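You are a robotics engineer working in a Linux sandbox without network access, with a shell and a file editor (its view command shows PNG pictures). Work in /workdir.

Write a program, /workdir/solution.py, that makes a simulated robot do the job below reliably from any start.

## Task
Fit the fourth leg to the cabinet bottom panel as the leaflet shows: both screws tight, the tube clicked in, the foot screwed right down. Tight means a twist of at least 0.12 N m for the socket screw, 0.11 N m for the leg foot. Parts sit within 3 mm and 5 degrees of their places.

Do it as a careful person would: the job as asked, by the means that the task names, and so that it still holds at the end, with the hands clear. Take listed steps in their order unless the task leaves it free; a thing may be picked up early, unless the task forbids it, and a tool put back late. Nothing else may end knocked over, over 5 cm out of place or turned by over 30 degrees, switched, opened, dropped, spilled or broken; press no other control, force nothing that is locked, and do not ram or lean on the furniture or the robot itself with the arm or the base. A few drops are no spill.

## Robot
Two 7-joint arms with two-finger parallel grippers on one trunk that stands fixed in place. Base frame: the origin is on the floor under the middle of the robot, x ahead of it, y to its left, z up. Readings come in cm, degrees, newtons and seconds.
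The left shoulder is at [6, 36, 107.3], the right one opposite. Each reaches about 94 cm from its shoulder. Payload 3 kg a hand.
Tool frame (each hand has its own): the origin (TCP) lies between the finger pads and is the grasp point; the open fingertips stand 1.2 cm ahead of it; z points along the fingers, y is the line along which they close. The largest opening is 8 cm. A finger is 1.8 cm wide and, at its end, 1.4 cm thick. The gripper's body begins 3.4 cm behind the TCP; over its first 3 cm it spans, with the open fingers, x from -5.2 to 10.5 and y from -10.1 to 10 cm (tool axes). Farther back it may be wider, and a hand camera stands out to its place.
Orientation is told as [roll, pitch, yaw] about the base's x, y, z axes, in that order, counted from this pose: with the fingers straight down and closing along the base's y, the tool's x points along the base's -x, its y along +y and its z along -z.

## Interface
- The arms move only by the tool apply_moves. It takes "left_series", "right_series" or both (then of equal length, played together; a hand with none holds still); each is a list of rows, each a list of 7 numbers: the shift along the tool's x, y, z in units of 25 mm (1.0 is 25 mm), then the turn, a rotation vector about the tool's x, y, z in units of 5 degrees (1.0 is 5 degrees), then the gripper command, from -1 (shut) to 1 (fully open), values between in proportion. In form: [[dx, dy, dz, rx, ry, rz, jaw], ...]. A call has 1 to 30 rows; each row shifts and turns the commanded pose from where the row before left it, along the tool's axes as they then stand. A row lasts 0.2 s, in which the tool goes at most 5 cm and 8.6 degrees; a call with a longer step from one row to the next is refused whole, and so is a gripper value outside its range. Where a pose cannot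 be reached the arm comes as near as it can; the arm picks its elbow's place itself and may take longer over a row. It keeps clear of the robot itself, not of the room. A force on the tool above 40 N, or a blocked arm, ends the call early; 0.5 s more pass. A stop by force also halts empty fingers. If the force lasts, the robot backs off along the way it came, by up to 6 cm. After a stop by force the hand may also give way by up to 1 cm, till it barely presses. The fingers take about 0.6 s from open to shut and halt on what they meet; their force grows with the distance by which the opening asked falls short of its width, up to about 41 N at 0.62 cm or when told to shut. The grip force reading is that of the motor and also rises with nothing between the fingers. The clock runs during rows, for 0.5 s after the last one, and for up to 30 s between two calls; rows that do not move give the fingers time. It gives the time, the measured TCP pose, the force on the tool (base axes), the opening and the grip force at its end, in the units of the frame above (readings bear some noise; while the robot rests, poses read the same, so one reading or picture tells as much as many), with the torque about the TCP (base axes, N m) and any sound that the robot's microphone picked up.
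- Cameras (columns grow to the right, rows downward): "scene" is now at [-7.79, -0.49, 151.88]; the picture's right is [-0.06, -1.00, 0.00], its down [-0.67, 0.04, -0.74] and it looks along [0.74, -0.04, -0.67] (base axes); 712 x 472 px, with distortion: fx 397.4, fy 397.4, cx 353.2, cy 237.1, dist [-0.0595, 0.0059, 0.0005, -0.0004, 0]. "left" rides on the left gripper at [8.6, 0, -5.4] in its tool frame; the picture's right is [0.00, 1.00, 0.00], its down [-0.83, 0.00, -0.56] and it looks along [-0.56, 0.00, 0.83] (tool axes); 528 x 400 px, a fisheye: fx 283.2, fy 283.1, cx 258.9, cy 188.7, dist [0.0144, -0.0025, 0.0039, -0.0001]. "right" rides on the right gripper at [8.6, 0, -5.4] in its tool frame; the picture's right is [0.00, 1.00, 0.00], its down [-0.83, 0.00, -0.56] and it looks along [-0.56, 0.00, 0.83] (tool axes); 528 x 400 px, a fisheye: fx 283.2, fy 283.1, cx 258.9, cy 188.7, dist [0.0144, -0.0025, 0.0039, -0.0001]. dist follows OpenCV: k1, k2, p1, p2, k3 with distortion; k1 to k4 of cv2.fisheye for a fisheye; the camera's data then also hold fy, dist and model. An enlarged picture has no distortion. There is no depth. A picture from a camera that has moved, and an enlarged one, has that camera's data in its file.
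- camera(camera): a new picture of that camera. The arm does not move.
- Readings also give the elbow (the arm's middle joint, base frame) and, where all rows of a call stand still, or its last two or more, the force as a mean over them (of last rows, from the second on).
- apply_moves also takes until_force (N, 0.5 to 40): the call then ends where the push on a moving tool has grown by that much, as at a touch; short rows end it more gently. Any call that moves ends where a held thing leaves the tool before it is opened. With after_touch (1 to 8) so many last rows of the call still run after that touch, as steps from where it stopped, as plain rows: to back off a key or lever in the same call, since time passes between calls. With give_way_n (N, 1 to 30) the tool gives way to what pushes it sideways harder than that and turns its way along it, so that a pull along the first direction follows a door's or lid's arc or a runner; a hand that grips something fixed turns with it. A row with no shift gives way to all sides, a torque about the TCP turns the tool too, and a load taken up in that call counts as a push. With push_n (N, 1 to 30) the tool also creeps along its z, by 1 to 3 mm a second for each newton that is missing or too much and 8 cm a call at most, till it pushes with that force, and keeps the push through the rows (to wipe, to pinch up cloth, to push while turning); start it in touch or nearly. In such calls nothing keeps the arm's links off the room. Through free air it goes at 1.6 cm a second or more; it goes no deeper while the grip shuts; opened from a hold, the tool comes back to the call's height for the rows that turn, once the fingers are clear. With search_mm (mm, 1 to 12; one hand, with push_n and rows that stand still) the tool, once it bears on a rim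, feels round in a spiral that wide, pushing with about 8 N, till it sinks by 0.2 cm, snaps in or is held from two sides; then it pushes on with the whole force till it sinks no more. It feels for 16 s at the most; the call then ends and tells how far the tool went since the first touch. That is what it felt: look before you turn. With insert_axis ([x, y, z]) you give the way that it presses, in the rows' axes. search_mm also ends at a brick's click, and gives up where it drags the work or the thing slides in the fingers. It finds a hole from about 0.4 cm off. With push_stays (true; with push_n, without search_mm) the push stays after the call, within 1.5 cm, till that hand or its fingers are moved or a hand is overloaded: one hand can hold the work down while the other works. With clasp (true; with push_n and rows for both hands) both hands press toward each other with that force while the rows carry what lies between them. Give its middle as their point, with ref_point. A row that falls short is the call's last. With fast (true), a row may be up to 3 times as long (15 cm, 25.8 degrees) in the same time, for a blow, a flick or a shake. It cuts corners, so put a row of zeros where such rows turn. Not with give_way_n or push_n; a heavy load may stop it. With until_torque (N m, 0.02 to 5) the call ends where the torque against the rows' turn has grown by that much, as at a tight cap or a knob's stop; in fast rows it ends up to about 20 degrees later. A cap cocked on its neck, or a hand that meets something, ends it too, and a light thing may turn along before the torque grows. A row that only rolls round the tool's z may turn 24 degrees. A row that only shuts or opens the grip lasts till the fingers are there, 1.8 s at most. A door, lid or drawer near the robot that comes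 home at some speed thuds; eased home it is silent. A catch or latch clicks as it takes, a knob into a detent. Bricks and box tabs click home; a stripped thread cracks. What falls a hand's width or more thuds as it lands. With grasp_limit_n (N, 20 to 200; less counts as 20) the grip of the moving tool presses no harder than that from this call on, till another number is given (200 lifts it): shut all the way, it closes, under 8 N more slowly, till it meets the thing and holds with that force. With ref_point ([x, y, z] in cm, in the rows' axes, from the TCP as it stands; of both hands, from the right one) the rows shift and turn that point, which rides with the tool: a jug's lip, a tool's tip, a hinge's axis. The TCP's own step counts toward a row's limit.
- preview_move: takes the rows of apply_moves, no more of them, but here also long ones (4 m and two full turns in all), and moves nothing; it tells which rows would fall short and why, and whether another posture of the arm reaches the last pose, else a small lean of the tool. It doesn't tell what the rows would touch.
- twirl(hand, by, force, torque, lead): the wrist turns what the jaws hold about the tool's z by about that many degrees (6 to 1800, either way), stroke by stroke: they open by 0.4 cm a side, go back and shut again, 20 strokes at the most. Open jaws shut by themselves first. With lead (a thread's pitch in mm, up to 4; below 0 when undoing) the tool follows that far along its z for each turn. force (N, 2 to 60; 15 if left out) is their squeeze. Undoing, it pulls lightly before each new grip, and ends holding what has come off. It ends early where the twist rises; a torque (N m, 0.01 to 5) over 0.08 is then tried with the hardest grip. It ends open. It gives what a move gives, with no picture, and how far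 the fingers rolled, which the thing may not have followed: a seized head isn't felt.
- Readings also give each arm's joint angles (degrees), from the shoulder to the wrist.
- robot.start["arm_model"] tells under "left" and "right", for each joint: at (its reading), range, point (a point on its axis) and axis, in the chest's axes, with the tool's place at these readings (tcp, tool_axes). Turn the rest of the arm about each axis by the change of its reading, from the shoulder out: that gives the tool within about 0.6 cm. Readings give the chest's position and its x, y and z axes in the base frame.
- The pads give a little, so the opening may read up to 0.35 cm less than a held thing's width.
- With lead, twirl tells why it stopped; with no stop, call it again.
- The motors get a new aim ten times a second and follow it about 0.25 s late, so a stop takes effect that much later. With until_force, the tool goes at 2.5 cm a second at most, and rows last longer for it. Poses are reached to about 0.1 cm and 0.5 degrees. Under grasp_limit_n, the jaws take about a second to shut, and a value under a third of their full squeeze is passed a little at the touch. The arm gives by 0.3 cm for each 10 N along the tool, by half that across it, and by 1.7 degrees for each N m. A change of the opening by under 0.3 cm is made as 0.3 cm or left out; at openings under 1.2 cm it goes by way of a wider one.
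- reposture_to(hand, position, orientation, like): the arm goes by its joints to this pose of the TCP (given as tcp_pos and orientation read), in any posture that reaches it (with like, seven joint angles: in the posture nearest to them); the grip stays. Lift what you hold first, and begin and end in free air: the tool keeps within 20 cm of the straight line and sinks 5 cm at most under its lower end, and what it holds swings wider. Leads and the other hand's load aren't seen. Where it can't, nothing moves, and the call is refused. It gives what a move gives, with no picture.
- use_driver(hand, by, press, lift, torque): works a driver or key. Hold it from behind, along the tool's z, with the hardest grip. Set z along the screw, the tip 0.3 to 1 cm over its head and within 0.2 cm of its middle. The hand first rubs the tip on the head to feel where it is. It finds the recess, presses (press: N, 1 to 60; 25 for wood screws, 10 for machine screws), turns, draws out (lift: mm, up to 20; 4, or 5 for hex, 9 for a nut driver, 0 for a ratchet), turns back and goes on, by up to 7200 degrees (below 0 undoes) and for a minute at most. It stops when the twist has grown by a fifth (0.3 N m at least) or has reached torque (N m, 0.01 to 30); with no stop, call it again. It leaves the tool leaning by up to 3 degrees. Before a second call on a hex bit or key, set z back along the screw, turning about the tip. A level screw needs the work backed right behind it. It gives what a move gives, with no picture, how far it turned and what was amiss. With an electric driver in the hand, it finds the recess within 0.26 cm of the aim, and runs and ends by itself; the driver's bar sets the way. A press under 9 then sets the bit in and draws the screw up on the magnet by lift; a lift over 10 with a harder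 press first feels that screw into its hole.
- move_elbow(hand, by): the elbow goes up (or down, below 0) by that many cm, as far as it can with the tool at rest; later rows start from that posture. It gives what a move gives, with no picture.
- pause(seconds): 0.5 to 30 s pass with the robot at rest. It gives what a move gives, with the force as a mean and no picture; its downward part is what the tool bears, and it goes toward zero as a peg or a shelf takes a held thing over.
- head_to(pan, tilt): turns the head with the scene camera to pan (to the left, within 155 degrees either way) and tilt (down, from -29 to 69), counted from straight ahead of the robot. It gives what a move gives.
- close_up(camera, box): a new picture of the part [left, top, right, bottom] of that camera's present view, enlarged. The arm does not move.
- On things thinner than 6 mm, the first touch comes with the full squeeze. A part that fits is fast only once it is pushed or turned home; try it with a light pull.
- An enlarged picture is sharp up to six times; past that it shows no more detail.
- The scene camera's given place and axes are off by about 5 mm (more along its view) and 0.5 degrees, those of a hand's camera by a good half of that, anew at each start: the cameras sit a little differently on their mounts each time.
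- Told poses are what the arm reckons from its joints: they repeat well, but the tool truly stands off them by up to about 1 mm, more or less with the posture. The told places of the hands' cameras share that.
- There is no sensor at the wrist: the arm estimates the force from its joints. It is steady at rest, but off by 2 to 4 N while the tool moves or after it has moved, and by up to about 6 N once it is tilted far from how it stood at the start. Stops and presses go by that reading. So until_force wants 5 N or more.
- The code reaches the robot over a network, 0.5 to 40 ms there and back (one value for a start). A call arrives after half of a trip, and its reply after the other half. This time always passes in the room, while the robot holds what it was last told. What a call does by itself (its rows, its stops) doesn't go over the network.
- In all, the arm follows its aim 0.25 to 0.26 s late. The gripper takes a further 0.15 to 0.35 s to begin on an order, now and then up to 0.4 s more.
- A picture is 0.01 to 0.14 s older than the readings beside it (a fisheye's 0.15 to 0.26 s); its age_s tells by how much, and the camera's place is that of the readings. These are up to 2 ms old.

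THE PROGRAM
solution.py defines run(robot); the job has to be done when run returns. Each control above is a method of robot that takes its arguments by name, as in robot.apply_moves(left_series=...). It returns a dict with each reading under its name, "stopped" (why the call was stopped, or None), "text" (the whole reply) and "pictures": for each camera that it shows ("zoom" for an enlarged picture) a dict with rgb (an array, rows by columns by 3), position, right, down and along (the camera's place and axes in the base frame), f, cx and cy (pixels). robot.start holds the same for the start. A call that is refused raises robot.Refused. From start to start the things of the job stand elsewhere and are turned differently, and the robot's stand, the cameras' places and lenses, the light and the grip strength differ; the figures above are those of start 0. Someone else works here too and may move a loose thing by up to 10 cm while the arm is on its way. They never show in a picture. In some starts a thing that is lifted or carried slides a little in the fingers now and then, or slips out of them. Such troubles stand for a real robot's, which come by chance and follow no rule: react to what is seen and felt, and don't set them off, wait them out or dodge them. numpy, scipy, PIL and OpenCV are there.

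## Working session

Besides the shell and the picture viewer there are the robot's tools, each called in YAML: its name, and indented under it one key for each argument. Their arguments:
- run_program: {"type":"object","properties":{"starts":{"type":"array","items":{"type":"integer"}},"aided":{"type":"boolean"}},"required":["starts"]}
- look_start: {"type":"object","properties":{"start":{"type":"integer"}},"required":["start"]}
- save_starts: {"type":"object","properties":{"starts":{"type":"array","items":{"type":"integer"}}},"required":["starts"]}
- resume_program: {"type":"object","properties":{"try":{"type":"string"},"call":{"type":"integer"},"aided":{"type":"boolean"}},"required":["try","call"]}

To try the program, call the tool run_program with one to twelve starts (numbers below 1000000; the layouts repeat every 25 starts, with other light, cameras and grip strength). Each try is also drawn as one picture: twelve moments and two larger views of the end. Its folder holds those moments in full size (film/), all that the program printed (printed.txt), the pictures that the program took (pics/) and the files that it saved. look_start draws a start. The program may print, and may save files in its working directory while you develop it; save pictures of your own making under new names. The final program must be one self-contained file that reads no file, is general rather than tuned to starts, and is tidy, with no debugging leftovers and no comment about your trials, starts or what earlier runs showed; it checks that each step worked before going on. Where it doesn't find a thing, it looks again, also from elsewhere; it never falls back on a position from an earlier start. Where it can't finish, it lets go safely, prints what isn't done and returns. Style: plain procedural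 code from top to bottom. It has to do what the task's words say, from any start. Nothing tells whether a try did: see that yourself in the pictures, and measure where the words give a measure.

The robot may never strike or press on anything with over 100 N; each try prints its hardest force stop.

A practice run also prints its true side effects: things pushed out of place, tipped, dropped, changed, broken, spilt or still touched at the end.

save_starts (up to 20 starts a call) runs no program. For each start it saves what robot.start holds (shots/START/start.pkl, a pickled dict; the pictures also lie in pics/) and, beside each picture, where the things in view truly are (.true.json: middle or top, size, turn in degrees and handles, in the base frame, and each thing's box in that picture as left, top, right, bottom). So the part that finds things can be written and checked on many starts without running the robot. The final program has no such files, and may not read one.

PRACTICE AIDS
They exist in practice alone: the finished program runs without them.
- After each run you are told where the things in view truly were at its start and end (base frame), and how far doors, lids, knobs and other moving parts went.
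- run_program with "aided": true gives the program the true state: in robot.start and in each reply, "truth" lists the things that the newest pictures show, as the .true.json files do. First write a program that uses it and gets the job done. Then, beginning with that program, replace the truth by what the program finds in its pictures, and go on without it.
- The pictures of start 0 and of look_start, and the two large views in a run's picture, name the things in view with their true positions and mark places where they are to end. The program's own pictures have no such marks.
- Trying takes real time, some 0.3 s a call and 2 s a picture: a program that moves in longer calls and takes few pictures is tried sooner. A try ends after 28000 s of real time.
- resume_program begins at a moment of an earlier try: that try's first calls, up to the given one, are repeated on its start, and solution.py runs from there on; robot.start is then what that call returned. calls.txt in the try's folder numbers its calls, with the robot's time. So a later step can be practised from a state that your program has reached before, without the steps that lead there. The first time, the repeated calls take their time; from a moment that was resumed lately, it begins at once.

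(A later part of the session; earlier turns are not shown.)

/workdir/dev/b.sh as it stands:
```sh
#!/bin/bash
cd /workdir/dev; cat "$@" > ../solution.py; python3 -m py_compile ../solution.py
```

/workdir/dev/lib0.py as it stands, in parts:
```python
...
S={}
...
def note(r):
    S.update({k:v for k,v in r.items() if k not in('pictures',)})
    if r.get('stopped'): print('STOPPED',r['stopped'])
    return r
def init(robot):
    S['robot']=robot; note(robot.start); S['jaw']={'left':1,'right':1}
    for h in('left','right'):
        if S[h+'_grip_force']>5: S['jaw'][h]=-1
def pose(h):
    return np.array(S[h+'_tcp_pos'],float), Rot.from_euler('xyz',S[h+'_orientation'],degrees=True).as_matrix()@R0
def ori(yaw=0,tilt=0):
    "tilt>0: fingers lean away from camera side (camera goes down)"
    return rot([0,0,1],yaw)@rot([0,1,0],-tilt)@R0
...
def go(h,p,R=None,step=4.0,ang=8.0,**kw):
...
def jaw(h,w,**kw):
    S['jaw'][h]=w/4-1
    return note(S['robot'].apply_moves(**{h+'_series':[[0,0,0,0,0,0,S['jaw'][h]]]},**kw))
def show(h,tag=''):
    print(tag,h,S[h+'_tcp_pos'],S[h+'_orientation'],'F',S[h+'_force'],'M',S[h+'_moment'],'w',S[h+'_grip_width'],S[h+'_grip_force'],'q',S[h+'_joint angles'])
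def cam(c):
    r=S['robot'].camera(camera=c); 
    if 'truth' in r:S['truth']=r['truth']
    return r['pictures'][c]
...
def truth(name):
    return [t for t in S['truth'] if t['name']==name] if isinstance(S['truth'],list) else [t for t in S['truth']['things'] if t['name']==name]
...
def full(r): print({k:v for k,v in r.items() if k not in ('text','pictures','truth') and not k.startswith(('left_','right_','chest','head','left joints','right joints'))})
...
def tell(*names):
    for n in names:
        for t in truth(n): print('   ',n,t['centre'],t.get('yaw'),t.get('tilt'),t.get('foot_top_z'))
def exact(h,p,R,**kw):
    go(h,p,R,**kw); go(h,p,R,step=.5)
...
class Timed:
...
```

resume_program:
  try: "011_start6"
  call: 25
  aided: true

```text
start 6: the program crashed; ended at 103 s after 26 calls; force stops 0; side effects: none; picture: runs/016_start6/film.png
truly, at the start (base frame, cm): cabinet bottom panel middle [82.6, 27.8, 80.1], turned -93.0 degrees; leg socket middle [67.7, -5.8, 77.8], turned -86.0 degrees; socket screw middle [78.1, 0.7, 77.2], turned 78.0 degrees; socket screw middle [77.1, -4.2, 77.2], turned 78.0 degrees; leg tube middle [81.3, -19.5, 75.7], turned -110.0 degrees; leg foot middle [60.0, -18.1, 76.0], turned -94.0 degrees; leg parts block middle [68.1, -11.8, 75.5], turned -86.0 degrees; electric cross screwdriver middle [89.4, -9.0, 89.9], turned -90.0 degrees; cross screwdriver middle [60.8, 42.8, 75.5], turned -101.0 degrees; way bar (green end pushed in: it drives in; red: o middle [88.9, -9.0, 84.8], slid to 0.5 (shut -0.5, open 0.5); screw block middle [77.6, -1.7, 75.5], turned -102.0 degrees; electric cross screwdriver shaft middle [89.5, -9.0, 79.5], turned to 0.0 degrees (shut 0.0, open 360.0); tool block middle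 [89.5, -9.0, 77.5], turned -90.0 degrees
truly, at the end (base frame, cm): cabinet bottom panel middle [82.3, 27.8, 80.1], turned -93.0 degrees; leg socket middle [72.8, 16.4, 76.7], turned -93.0 degrees; socket screw middle [61.4, 5.6, 77.2], turned 77.0 degrees; socket screw middle [60.3, 0.8, 77.2], turned 78.0 degrees; leg tube middle [72.8, 16.4, 80.1], turned -89.0 degrees; leg foot middle [60.0, -18.1, 76.0], turned -94.0 degrees; screw block middle [60.8, 3.2, 75.5], turned -103.0 degrees; electric cross screwdriver middle [89.4, -9.0, 89.9], turned -90.0 degrees; way bar (green end pushed in: it drives in; red: o middle [88.9, -9.0, 84.8], slid to 0.5 (shut -0.5, open 0.5); electric cross screwdriver shaft middle [89.5, -9.0, 79.5], turned to 0.0 degrees (shut 0.0, open 360.0); leg parts block middle [68.1, -11.8, 75.5], turned -86.0 degrees; tool block middle [89.5, -9.0, 77.5], turned -90.0 degrees; cross screwdriver middle [60.8, 42.8, 75.5], turned -101.0 degrees; leaflet middle [112.0, 19.9, 87.3], turned -91.0 degrees
truly, parts that move: way bar (green end pushed in: it drives in; red: o slides from -5 (shut) to 5 (open) mm: 5 at the start, 5 to 5 on the way, 5 at the end; electric cross screwdriver shaft turns from 0 (shut) to 360 (open) degrees: 0 at the start, 0 to 0 on the way, 0 at the end
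0, 20.2, -72.9] F [0.2, 0.8, 0.2] M [-0.06, 0.2, -0.04] w 3.27 45.0 q [17.2, 74.9, -23.3, 46.8, 46.0, 70.1, 62.6]
 right [62.01, 2.09, 92.02] [-0.3, 54.8, -90.4] F [0.7, 2.8, -0.8] M [0.03, 0.22, 0.29] w 3.27 44.5 q [35.3, 29.4, -10.5, 108.5, 84.4, 51.8, 54.1]
[0.00568389 0.82311909 0.56784034]
 left [62.05, 11.27, 98.15] [-0.1, -55.0, -90.1] F [-2.9, -1.6, 1.4] M [0.15, -0.08, 0.29] w 6.05 0.0 q [3.9, 16.6, 9.1, 118.3, 68.2, 56.4, -124.3]
    leg tube [62.1, 4.1, 93.1] -91.0 125 [89.5, 96.6]
 left [62.11, 5.9, 94.43] [-0.1, -54.9, -90.1] F [-2.0, -0.5, 2.1] M [0.16, -0.12, 0.27] w 3.3 45.0 q [7.4, 22.7, 12.0, 115.4, 72.0, 50.0, -125.9]
    leg tube [73.1, 16.5, 89.7] -90.0 179 [85.9, 93.5]
 left [73.12, 16.4, 91.95] [-0.1, -0.1, -89.7] F [0.5, 0.1, 1.7] M [-0.04, -0.05, -0.09] w 3.3 44.9 q [25.9, 36.1, -11.8, 89.8, 8.7, 55.0, -78.4]
[ 0.02 -0.1   2.25]
 left [73.3, 16.27, 84.89] [-0.2, -0.1, -89.8] F [1.4, -1.4, 0.0] M [-0.04, 0.11, -0.14] w 3.3 45.2 q [26.0, 42.9, -11.7, 89.6, 10.8, 48.7, -79.6]
{'stopped': None, 'time_s': 86.9, 'the left tool went since the first touch': [-0.43, 0.09, -0.03]}
 left [72.88, 16.31, 82.43] [0.1, 0.1, -88.8] F [-8.3, 2.4, 11.9] M [-0.06, 0.03, 0.03] w 3.3 44.9 q [24.9, 44.5, -10.0, 90.7, 9.7, 45.5, -77.9]
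    leg tube [72.9, 16.4, 80.2] -89.0 180 [76.4, 83.9]
    leg socket [72.8, 16.4, 76.8] -93.0 0 [75.0, 78.5]
left hand out of reach, approached as far as the arm can row 12 (row 12: the arm would meet the other arm; short by 3.1 cm and 8.0 degrees)
left hand out of reach, approached as far as the arm can row 2 (row 2: the arm would meet the other arm; short by 1.9 cm and 1.0 degrees)
 left [61.0, -15.63, 91.26] [-0.1, -0.1, -3.1] F [-0.2, -0.1, 1.4] M [0.04, -0.17, 0.02] w 0.0 31.7 q [37.0, 47.6, 9.1, 70.7, -7.6, 62.1, 43.6]
left hand out of reach, approached as far as the arm can row 1 (row 1: the arm would meet the other arm; short by 3.1 cm and 7.0 degrees)
    leg tube [72.8, 16.4, 80.1] -89.0 180 [76.4, 83.9]
Traceback (most recent call last):
  File "solution.py", line 111, in run
    else: tube(robot)
          ~~~~^^^^^^^
  File "solution.py", line 157, in tube
    t=pose('left')[0]-truth('leg foot')[0]['centre']; print(t)
                      ~~~~~~~~~~~~~~~~~^^^
IndexError: list index out of range
```

```bash
cd /workdir; sed -n 38,44p runs/016_start6/calls.txt | tr '\n' ';'; cd dev; cat > e11.py <<'E'
def run(robot):
    robot=Timed(robot); T=time.time()
    init(robot); S['jaw']['right']=.5; show('left')
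    go('right',[55,-50,102],ori(0))
    H=np.array([73.1,16.3,0])
    r=go('left',pose('left')[0]-[0,0,3],step=.4,until_force=8); full(r); show('left')
    cam('left'); tell('leg tube','leg socket')
    r=note(robot.apply_moves(left_series=[[0,0,.04,0,0,0,-1]]*14,until_force=28)); full(r); show('left')
    cam('left'); tell('leg tube','leg socket')
    jaw('left',7); go('left',H+[0,0,95],ori(-90))
    F=np.array([60,-18.1,77.9]); R=ori(4)
    go('left',F+[0,0,15],R); go('left',F,R,step=2); jaw('left',0); show('left')
    go('left',F+[0,0,15],R); go('left',H+[0,0,91],R); cam('left'); tell('leg foot','leg tube')
    t=pose('left')[0]-truth('leg foot')[0]['centre']; print(t)
    H[:2]=truth('leg tube')[0]['centre'][:2]
    exact('left',H+t+[0,0,84+2.05+.4],R); show('left')
    r=go('left',pose('left')[0]-[0,0,2],step=.2,until_force=6); full(r); show('left')
    cam('left'); tell('leg foot','leg tube')
    for i in range(2):
        r=note(robot.twirl(hand='left',by=1800,force=20,torque=.3,lead=3)); full(r); show('left'); cam('left'); tell('leg foot','leg tube')
        if r['stopped'] and 'twist' in r['stopped']: break
    print(robot.log)
E
./b.sh lib0.py e11.py
```

```text
38 66.6 s camera;39 67.6 s apply_moves;40 68.3 s apply_moves;41 86.9 s apply_moves;42 86.9 s camera;43 89.0 s apply_moves;44 90.3 s apply_moves;
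```

```bash
cd /workdir; ls; ls runs dev; cat dev/lib0.py; echo ------; cat dev/e11.py; tail -n 12 runs/016_start6/calls.txt
```

```text
__pycache__
dev
my
pics
runs
shots
solution.py
start0
dev:
b.sh
e1.py
e10.py
e11.py
e2.py
e3.py
e4.py
e5.py
e6.py
e7.py
e8.py
e9.py
lib0.py
ortho.py
sheet.py
t1.py
t2.py
t3.py

runs:
003_start0
004_start2
005_start2
006_start2
007_start2
008_start2
009_start2
010_start6
011_start6
012_start6
013_start6
014_start6
015_start6
016_start6
import numpy as np, cv2, pickle
from scipy.spatial.transform import Rotation as Rot
R0=np.diag([-1.,1,-1])
S={}
def rot(axis,deg):
    a=np.array(axis,float); return Rot.from_rotvec(a/np.linalg.norm(a)*np.radians(deg)).as_matrix()
def note(r):
    S.update({k:v for k,v in r.items() if k not in('pictures',)})
    if r.get('stopped'): print('STOPPED',r['stopped'])
    return r
def init(robot):
    S['robot']=robot; note(robot.start); S['jaw']={'left':1,'right':1}
    for h in('left','right'):
        if S[h+'_grip_force']>5: S['jaw'][h]=-1
def pose(h):
    return np.array(S[h+'_tcp_pos'],float), Rot.from_euler('xyz',S[h+'_orientation'],degrees=True).as_matrix()@R0
def ori(yaw=0,tilt=0):
    "tilt>0: fingers lean away from camera side (camera goes down)"
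    return rot([0,0,1],yaw)@rot([0,1,0],-tilt)@R0
def rows_to(h,p,R,step=4.0,ang=8.0,start=None):
    p0,Rc=start or pose(h)
    rv=Rot.from_matrix(Rc.T@R).as_rotvec()
    n=int(max(1,np.ceil(np.linalg.norm(p-p0)/step),np.ceil(np.degrees(np.linalg.norm(rv))/ang)))
    rows=[];dR=Rot.from_rotvec(rv/n).as_matrix()
    for i in range(n):
        rows.append(list(Rc.T@(p-p0)/n/2.5)+list(np.degrees(rv)/n/5)+[S['jaw'][h]]);Rc=Rc@dR
    return rows
def go(h,p,R=None,step=4.0,ang=8.0,**kw):
    p=np.array(p,float)
    if R is None:R=pose(h)[1]
    rows=rows_to(h,p,R,step,ang)
    for i in range(0,len(rows),30):
        r=note(S['robot'].apply_moves(**{h+'_series':[[float(x) for x in w] for w in rows[i:i+30]]},**kw))
        for k in r:
            if 'reach' in k or 'short' in k: print(k,r[k])
        if r['stopped']:break
    return r
def jaw(h,w,**kw):
    S['jaw'][h]=w/4-1
    return note(S['robot'].apply_moves(**{h+'_series':[[0,0,0,0,0,0,S['jaw'][h]]]},**kw))
def show(h,tag=''):
    print(tag,h,S[h+'_tcp_pos'],S[h+'_orientation'],'F',S[h+'_force'],'M',S[h+'_moment'],'w',S[h+'_grip_width'],S[h+'_grip_force'],'q',S[h+'_joint angles'])
def cam(c):
    r=S['robot'].camera(camera=c); 
    if 'truth' in r:S['truth']=r['truth']
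    return r['pictures'][c]
def zoom(c,box):
    W,H=(712,472) if c=='scene' else (528,400); r=S['robot'].close_up(camera=c,box=[int(b) for b in np.clip(box,0,[W,H,W,H])]); return r['pictures']['zoom']
def project(pic,P):
    P=np.atleast_2d(P)-pic['position']
    x,y,z=P@pic['right'],P@pic['down'],P@pic['along']
    k=pic.get('dist')
    if pic.get('model')=='fisheye':
        r=np.hypot(x,y)+1e-9;t=np.arctan2(r,z);s=t*(1+k[0]*t**2+k[1]*t**4+k[2]*t**6+k[3]*t**8)/r
        u,v=x*s,y*s
    else:
        u,v=x/z,y/z
        if k is not None:
            r2=u*u+v*v;g=1+k[0]*r2+k[1]*r2**2+k[4]*r2**3
            u,v=u*g+2*k[2]*u*v+k[3]*(r2+2*u*u),v*g+k[2]*(r2+2*v*v)+2*k[3]*u*v
    return np.stack([pic['f']*u+pic['cx'],pic.get('fy',pic['f'])*v+pic['cy']],-1)
def zoom_at(c,pic,P,half):
    u,v=project(pic,P)[0]; return zoom(c,[u-half*1.32,v-half,u+half*1.32,v+half])
def truth(name):
    return [t for t in S['truth'] if t['name']==name] if isinstance(S['truth'],list) else [t for t in S['truth']['things'] if t['name']==name]
def chain(h,q):
    m=S['arm_model'][h]; R=np.eye(3); t=np.array([0,0,107.3]); pts=[];axs=[]
    for a,p,d in zip(np.array(m['axis']),np.array(m['point']),np.radians(np.array(q)-m['at'])):
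        pts.append(R@p+t); axs.append(R@a)
        Q=cv2.Rodrigues(a/np.linalg.norm(a)*d)[0]; t=t+R@(p-Q@p); R=R@Q
    return R@m['tcp']+t, R@np.array(m['tool_axes']).T, np.array(pts), np.array(axs)
def ik(h,p,R,q):
    lo,hi=np.array(S['arm_model'][h]['range']).T; q=np.array(q,float)
    for i in range(60):
        pp,RR,pts,axs=chain(h,q)
        e=np.r_[p-pp,20*cv2.Rodrigues(R@RR.T)[0].ravel()]
        if np.linalg.norm(e)<.05: return q
        J=np.vstack([np.cross(axs,pp-pts).T,20*axs.T])
        d=np.degrees(J.T@np.linalg.solve(J@J.T+1*np.eye(6),e)); d*=min(1,15/np.abs(d).max())
        q=np.clip(q+d,lo+2,hi-2); q[3]=max(q[3],27)
    return None
CAMP=np.array([8.6,0,-5.4]); CAMR=np.array([[0,1,0],[-.827,0,-.562],[-.562,0,.827]]).T
def look_pose(eye,target,right):
    a=np.array(target,float)-eye; a/=np.linalg.norm(a); r=np.array(right,float); r-=a*(a@r); r/=np.linalg.norm(r)
    R=np.c_[r,np.cross(a,r),a]@CAMR.T; u,_,v=np.linalg.svd(R); R=u@v
    return np.array(eye)-R@CAMP,R
def eul(R): return [float(x) for x in Rot.from_matrix(R@R0).as_euler('xyz',degrees=True)]
def repost(h,p,R,like=None):
    kw={} if like is None else {'like':[float(x) for x in like]}
    return note(S['robot'].reposture_to(hand=h,position=[float(x) for x in p],orientation=eul(R),**kw))
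def keep(name,*a): pickle.dump(a,open(name+'.pkl','wb'))
def full(r): print({k:v for k,v in r.items() if k not in ('text','pictures','truth') and not k.startswith(('left_','right_','chest','head','left joints','right joints'))})
def push(h,n=2,**kw):
    r=note(S['robot'].apply_moves(**{h+'_series':[[0,0,0,0,0,0,S['jaw'][h]]]*n},**kw)); full(r); show(h); return r
def tell(*names):
    for n in names:
        for t in truth(n): print('   ',n,t['centre'],t.get('yaw'),t.get('tilt'),t.get('foot_top_z'))
def exact(h,p,R,**kw):
    go(h,p,R,**kw); go(h,p,R,step=.5)
import time
class Timed:
    def __init__(s,r): s.r=r; s.start=r.start; s.Refused=r.Refused; s.log=[]
    def __getattr__(s,n):
        def f(**k):
            t=time.time(); t0=S.get('time_s',0); r=getattr(s.r,n)(**k); s.log.append((n[:5],round(r.get('time_s',t0)-t0,1),round(time.time()-t,1))); return r
        return f
------
def run(robot):
    robot=Timed(robot); T=time.time()
    init(robot); S['jaw']['right']=.5; show('left')
    go('right',[55,-50,102],ori(0))
    H=np.array([73.1,16.3,0])
    r=go('left',pose('left')[0]-[0,0,3],step=.4,until_force=8); full(r); show('left')
    cam('left'); tell('leg tube','leg socket')
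    r=note(robot.apply_moves(left_series=[[0,0,.04,0,0,0,-1]]*14,until_force=28)); full(r); show('left')
    cam('left'); tell('leg tube','leg socket')
    jaw('left',7); go('left',H+[0,0,95],ori(-90))
    F=np.array([60,-18.1,77.9]); R=ori(4)
    go('left',F+[0,0,15],R); go('left',F,R,step=2); jaw('left',0); show('left')
    go('left',F+[0,0,15],R); go('left',H+[0,0,91],R); cam('left'); tell('leg foot','leg tube')
    t=pose('left')[0]-truth('leg foot')[0]['centre']; print(t)
    H[:2]=truth('leg tube')[0]['centre'][:2]
    exact('left',H+t+[0,0,84+2.05+.4],R); show('left')
    r=go('left',pose('left')[0]-[0,0,2],step=.2,until_force=6); full(r); show('left')
    cam('left'); tell('leg foot','leg tube')
    for i in range(2):
        r=note(robot.twirl(hand='left',by=1800,force=20,torque=.3,lead=3)); full(r); show('left'); cam('left'); tell('leg foot','leg tube')
        if r['stopped'] and 'twist' in r['stopped']: break
    print(robot.log)
40 68.3 s apply_moves
41 86.9 s apply_moves
42 86.9 s camera
43 89.0 s apply_moves
44 90.3 s apply_moves
45 93.5 s apply_moves
46 97.2 s apply_moves
47 98.1 s apply_moves
48 99.7 s apply_moves
49 100.4 s apply_moves
50 102.8 s apply_moves
51 102.8 s camera
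```

```bash
cd /workdir; cat runs/016_start6/calls.txt | sed -n 30,52p; cat dev/e10.py
```

```text
30 55.6 s apply_moves
31 58.8 s apply_moves
32 58.8 s camera
33 60.2 s apply_moves
34 61.8 s apply_moves
35 63.0 s apply_moves
36 64.7 s apply_moves
37 66.6 s apply_moves
38 66.6 s camera
39 67.6 s apply_moves
40 68.3 s apply_moves
41 86.9 s apply_moves
42 86.9 s camera
43 89.0 s apply_moves
44 90.3 s apply_moves
45 93.5 s apply_moves
46 97.2 s apply_moves
47 98.1 s apply_moves
48 99.7 s apply_moves
49 100.4 s apply_moves
50 102.8 s apply_moves
51 102.8 s camera
def run(robot):
    robot=Timed(robot); T=time.time()
    init(robot)
    if S['time_s']>90: drive(robot)
    else: tube(robot)
    print(robot.log,time.time()-T)
def drive(robot):
    S['jaw']['right']=-1
    go('right',[69,10,103],ori(35,62)); show('right')
    c=pose('right')[0]+rot([0,0,1],35)@[.8,0,0]
    repost('left',c+[0,0,10.5],ori(-145)); show('left')
    go('left',c+[0,0,5.2],ori(-145),step=2); show('left')
    jaw('left',0); jaw('right',8); show('left')
    go('right',pose('right')[0]+rot([0,0,1],35)@[-6,0,0]); show('right')
    go('right',[62,-20,104],ori(35,30))
    def tip():
        s=truth('electric cross screwdriver shaft')[0]
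        return np.array(s['pivot']),s['now']
    cam('left'); t=pose('left')[1].T@(tip()[0]-pose('left')[0]); print(t)
    sc=np.array([73.0,13.0,77.9]); R=ori(-145)
    R=ori(-180)
    go('left',sc+[0,0,4]-R@t,R); exact('left',sc+[0,0,.6]-R@t,R); show('left'); print(tip())
    z=zoom('left',[200,70,318,159])
    r=note(robot.use_driver(hand='left',by=3600,press=15,lift=4)); full(r); show('left')
    z=zoom('left',[200,70,318,159]); tell('socket screw','leg socket'); print(tip())

def tube(robot):
    C=np.array([81.3,-19.5,75.9]); H=np.array([73.15,16.3,0])
    az=107.; a=rot([0,0,1],az)@[1,0,0]
    R=ori(az-180,-20); P=C-2.3*a; S['jaw']['right']=.25
    go('right',P+[0,0,12],R) ; show('right')
    go('right',P,R,step=2); jaw('right',0); show('right')
    g=pose('right'); al=g[1].T@a
    go('right',P+[0,0,12],R); 
    R=ori(-90,-55); P=np.array([62,2,92.])
    go('right',P,R); show('right'); g=pose('right'); a2=g[1]@al; print(a2)
    top=g[0]+a2*6.05+g[1][:,2]*.2
    RL=ori(-90,55); S['jaw']['left']=.5
    go('left',top+a2*5,RL); show('left'); cam('left'); tell('leg tube')
    go('left',top-a2*1.7,RL,step=2); jaw('left',0); jaw('right',6); show('left')
    go('right',g[0]-g[1][:,2]*6)
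    go('left',H+[0,0,92],ori(-90)); cam('left'); tell('leg tube'); show('left')
    t=pose('left')[0]-truth('leg tube')[0]['centre']; print(t)
    exact('left',H+t+[0.1,.1,78.5+3.75+.4],ori(-90)); show('left')
    push('left',push_n=25,search_mm=5); cam('left'); tell('leg tube','leg socket')
    jaw('left',6); go('left',H+[0,0,95],ori(-90))
    F=np.array([60,-18.1,77.9]); R=ori(-90+4); R=ori(4)
    go('right',[58,-30,100],ori(0)); S['jaw']['left']=.7
    go('left',F+[0,0,15],R); go('left',F,R,step=2); jaw('left',0); show('left')
    go('left',F+[0,0,15],R); go('left',H+[0,0,91],R); cam('left'); tell('leg foot','leg tube')
    t=pose('left')[0]-truth('leg foot')[0]['centre']; print(t)
    exact('left',H+t+[0.1,.1,84+2.05+.4],R); show('left')
    push('left',push_n=8,search_mm=5); cam('left'); tell('leg foot','leg tube')
    for i in range(2):
        r=note(robot.twirl(hand='left',by=1800,force=20,torque=.3,lead=3)); full(r); show('left'); cam('left'); tell('leg foot','leg tube')
        if r['stopped'] and 'twist' in r['stopped']: break
```

resume_program:
  try: "016_start6"
  call: 40
  aided: true

```text
start 6: the program ran to its end; ended at 223 s after 21 calls; force stops 0; side effects: none; picture: runs/017_start6/film.png
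truly, at the start (base frame, cm): cabinet bottom panel middle [82.6, 27.8, 80.1], turned -93.0 degrees; leg socket middle [67.7, -5.8, 77.8], turned -86.0 degrees; socket screw middle [78.1, 0.7, 77.2], turned 78.0 degrees; socket screw middle [77.1, -4.2, 77.2], turned 78.0 degrees; leg tube middle [81.3, -19.5, 75.7], turned -110.0 degrees; leg foot middle [60.0, -18.1, 76.0], turned -94.0 degrees; leg parts block middle [68.1, -11.8, 75.5], turned -86.0 degrees; electric cross screwdriver middle [89.4, -9.0, 89.9], turned -90.0 degrees; cross screwdriver middle [60.8, 42.8, 75.5], turned -101.0 degrees; way bar (green end pushed in: it drives in; red: o middle [88.9, -9.0, 84.8], slid to 0.5 (shut -0.5, open 0.5); screw block middle [77.6, -1.7, 75.5], turned -102.0 degrees; electric cross screwdriver shaft middle [89.5, -9.0, 79.5], turned to 0.0 degrees (shut 0.0, open 360.0); tool block middle [89.5, -9.0, 77.5], turned -90.0 degrees
truly, at the end (base frame, cm): cabinet bottom panel middle [82.6, 27.8, 80.1], turned -93.0 degrees; leg socket middle [73.2, 16.3, 76.7], turned -92.0 degrees; socket screw middle [61.4, 5.6, 77.2], turned 77.0 degrees; socket screw middle [60.3, 0.8, 77.2], turned 78.0 degrees; leg tube middle [73.2, 16.3, 80.1], turned -94.0 degrees; leg foot middle [73.4, 16.3, 85.9], turned 34.0 degrees; screw block middle [60.8, 3.2, 75.5], turned -103.0 degrees; way bar (green end pushed in: it drives in; red: o middle [88.9, -9.0, 84.8], slid to 0.5 (shut -0.5, open 0.5); electric cross screwdriver middle [89.4, -9.0, 89.9], turned -90.0 degrees; leg parts block middle [68.1, -11.8, 75.5], turned -86.0 degrees; electric cross screwdriver shaft middle [89.5, -9.0, 79.5], turned to 0.0 degrees (shut 0.0, open 360.0); tool block middle [89.5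, -9.0, 77.5], turned -90.0 degrees; cross screwdriver middle [60.8, 42.8, 75.5], turned -101.0 degrees; leaflet middle [112.0, 19.9, 87.3], turned -91.0 degrees
truly, parts that move: way bar (green end pushed in: it drives in; red: o slides from -5 (shut) to 5 (open) mm: 5 at the start, 5 to 5 on the way, 5 at the end; electric cross screwdriver shaft turns from 0 (shut) to 360 (open) degrees: 0 at the start, 0 to 0 on the way, 0 at the end
25.2] M [0.16, 0.08, 0.02] w 3.3 45.0 q [25.5, 45.4, -10.9, 89.3, 10.6, 46.1, -79.3]
    leg tube [73.3, 16.3, 80.2] -90.0 179 [76.4, 83.9]
    leg socket [73.2, 16.3, 76.7] -93.0 0 [75.0, 78.5]
 left [59.98, -18.08, 77.93] [-0.2, 0.2, 3.6] F [-1.1, 0.0, 0.6] M [-0.03, -0.22, -0.02] w 5.05 44.7 q [56.1, 63.9, -17.7, 63.6, 19.8, 55.3, 40.2]
    leg foot [73.0, 16.2, 89.3] -93.0 1 [87.2, 91.3]
    leg tube [73.2, 16.3, 80.1] -90.0 180 [76.4, 83.9]
[0.04 0.   1.85]
 left [73.23, 16.24, 88.2] [0.3, 0.3, 4.0] F [-0.3, -0.5, 0.3] M [-0.07, 0.1, -0.09] w 5.05 44.8 q [37.8, 42.6, -26.5, 89.0, 21.7, 54.0, 8.4]
STOPPED stopped in row 5 (left hand): the force on the tool changed by as much as was asked; the commanded pose now lies on the row's line, as far along as the tool got
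{'stopped': "stopped in row 5 (left hand): the force on the tool changed by as much as was asked; the commanded pose now lies on the row's line, as far along as the tool got", 'time_s': 94.3, 'stopped in row 5 (left hand)': "the force on the tool changed by as much as was asked; the commanded pose now lies on the row's line, as far along as the tool got"}
 left [73.26, 16.25, 87.81] [0.2, 0.3, 4.1] F [-0.5, -1.5, 2.2] M [-0.01, -0.04, -0.03] w 5.05 44.6 q [37.5, 42.9, -26.2, 89.0, 21.8, 53.6, 8.3]
    leg foot [73.3, 16.3, 85.9] -93.0 0 [83.9, 88.0]
    leg tube [73.2, 16.3, 80.1] -90.0 180 [76.4, 83.9]
{'stopped': None, 'time_s': 160.3, 'fingers rolled': 1130.0, 'strokes': 7}
 left [73.39, 16.37, 87.88] [-0.5, 0.0, 133.1] F [0.0, -0.2, 0.7] M [0.07, 0.06, -0.05] w 6.5 0.1 q [-11.6, 45.6, 35.1, 88.8, -30.6, 55.1, -193.8]
    leg foot [73.3, 16.4, 85.9] -145.0 0 [83.9, 88.0]
    leg tube [73.2, 16.3, 80.1] -92.0 180 [76.4, 83.9]
{'stopped': None, 'time_s': 223.4, 'fingers rolled': 900.0, 'strokes': 6}
 left [73.29, 16.44, 87.88] [-0.8, 0.6, 132.5] F [-0.7, -0.1, 1.5] M [-0.15, -0.17, -0.02] w 6.5 0.0 q [-14.5, 46.5, 38.6, 89.6, -34.0, 55.0, -192.5]
    leg foot [73.4, 16.3, 85.9] 34.0 0 [83.9, 88.0]
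    leg tube [73.2, 16.3, 80.1] -94.0 180 [76.4, 83.9]
[('apply', 3.2, 9.5), ('apply', 2.3, 7.2), ('camer', 0.0, 2.8), ('apply', 3.4, 11.3), ('camer', 0.0, 1.9), ('apply', 2.0, 5.1), ('apply', 1.3, 2.6), ('apply', 3.1, 3.9), ('apply', 2.1, 3.3), ('apply', 1.7, 4.3), ('apply', 1.3, 3.5), ('apply', 2.5, 6.5), ('camer', 0.0, 2.6), ('apply', 0.8, 2.2), ('apply', 0.8, 1.8), ('apply', 1.5, 4.9), ('camer', 0.0, 1.8), ('twirl', 66.0, 149.0), ('camer', 0.0, 2.5), ('twirl', 63.1, 143.8), ('camer', 0.0, 3.2)]
```

```bash
cd /workdir; head -c 3000 runs/017_start6/printed.txt; ls runs/017_start6/pics runs/017_start6/film
```

```text
 left [73.3, 16.27, 84.88] [-0.2, -0.1, -89.8] F [1.4, -1.4, 0.0] M [-0.04, 0.11, -0.14] w 3.3 45.0 q [26.0, 42.9, -11.7, 89.6, 10.8, 48.7, -79.6]
STOPPED stopped in row 8 (left hand): the force on the tool changed by as much as was asked; the commanded pose now lies on the row's line, as far along as the tool got
{'stopped': "stopped in row 8 (left hand): the force on the tool changed by as much as was asked; the commanded pose now lies on the row's line, as far along as the tool got", 'time_s': 73.8, 'stopped in row 8 (left hand)': "the force on the tool changed by as much as was asked; the commanded pose now lies on the row's line, as far along as the tool got"}
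 left [73.35, 16.2, 82.45] [-0.2, -0.1, -89.7] F [0.5, -0.5, 2.6] M [-0.06, 0.1, 0.0] w 3.3 44.4 q [25.4, 45.4, -10.9, 89.1, 10.9, 46.7, -79.5]
    leg tube [73.3, 16.3, 80.2] -90.0 179 [76.4, 84.0]
    leg socket [73.2, 16.3, 76.7] -92.0 0 [75.0, 78.5]
{'stopped': None, 'time_s': 77.2}
 left [73.33, 16.19, 82.43] [0.2, 0.1, -89.7] F [-8.5, 0.0, 25.2] M [0.16, 0.08, 0.02] w 3.3 45.0 q [25.5, 45.4, -10.9, 89.3, 10.6, 46.1, -79.3]
    leg tube [73.3, 16.3, 80.2] -90.0 179 [76.4, 83.9]
    leg socket [73.2, 16.3, 76.7] -93.0 0 [75.0, 78.5]
 left [59.98, -18.08, 77.93] [-0.2, 0.2, 3.6] F [-1.1, 0.0, 0.6] M [-0.03, -0.22, -0.02] w 5.05 44.7 q [56.1, 63.9, -17.7, 63.6, 19.8, 55.3, 40.2]
    leg foot [73.0, 16.2, 89.3] -93.0 1 [87.2, 91.3]
    leg tube [73.2, 16.3, 80.1] -90.0 180 [76.4, 83.9]
[0.04 0.   1.85]
 left [73.23, 16.24, 88.2] [0.3, 0.3, 4.0] F [-0.3, -0.5, 0.3] M [-0.07, 0.1, -0.09] w 5.05 44.8 q [37.8, 42.6, -26.5, 89.0, 21.7, 54.0, 8.4]
STOPPED stopped in row 5 (left hand): the force on the tool changed by as much as was asked; the commanded pose now lies on the row's line, as far along as the tool got
{'stopped': "stopped in row 5 (left hand): the force on the tool changed by as much as was asked; the commanded pose now lies on the row's line, as far along as the tool got", 'time_s': 94.3, 'stopped in row 5 (left hand)': "the force on the tool changed by as much as was asked; the commanded pose now lies on the row's line, as far along as the tool got"}
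 left [73.26, 16.25, 87.81] [0.2, 0.3, 4.1] F [-0.5, -1.5, 2.2] M [-0.01, -0.04, -0.03] w 5.05 44.6 q [37.5, 42.9, -26.2, 89.0, 21.8, 53.6, 8.3]
    leg foot [73.3, 16.3, 85.9] -93.0 0 [83.9, 88.0]
    leg tube [73.2, 16.3, 80.1] -90.0 180 [76.4, 83.9]
{'stopped': None, 'time_s': 160.3, 'fingers rolled': 1130.0, 'strokes': 7}
 left [73.39, 16.37, 87.88] [-0.5, 0.0, 133.1] F [0.0, -0.2, 0.7] M [0.07, 0.06, -0.05] w 6.5 0.1 q [-11.6, 45.6, 35.1, 88.8, -30.6, 55.1, -193.8]
    leg foot [73.3, 16.4, 85.9] -145.0 0 [83.9, 88.0]
    leg tube [73.2, 16.3, 80.1] -92.0 180 [76.4, 83.9]
{'stopped': None, 'time_s': 223.4, 'fingers rolled': 900.0, 'strokes': 6}
 left [73.29, 16.44, 87.88] [-0.8, 0.6, 132.5] F [-0.7, -0.1, 1.5] M [-0.15, -0.17, -0.02] w 6.5 0.0 q [-14.5, 46.5, 38.6, 89.6, -34.0, 55.0, -192.5]
    leg foot [73.4, 16.3, 85.9] 34runs/017_start6/film:
00_45s.png
01_51s.png
02_56s.png
03_62s.png
04_68s.png
05_74s.png
06_79s.png
07_86s.png
08_91s.png
09_160s.png
10_223s.png
11_223s.png

runs/017_start6/pics:
057_left.json
057_left.png
059_left.json
059_left.png
070_left.json
070_left.png
074_left.json
074_left.png
077_left.json
077_left.png
080_left.json
080_left.png
```

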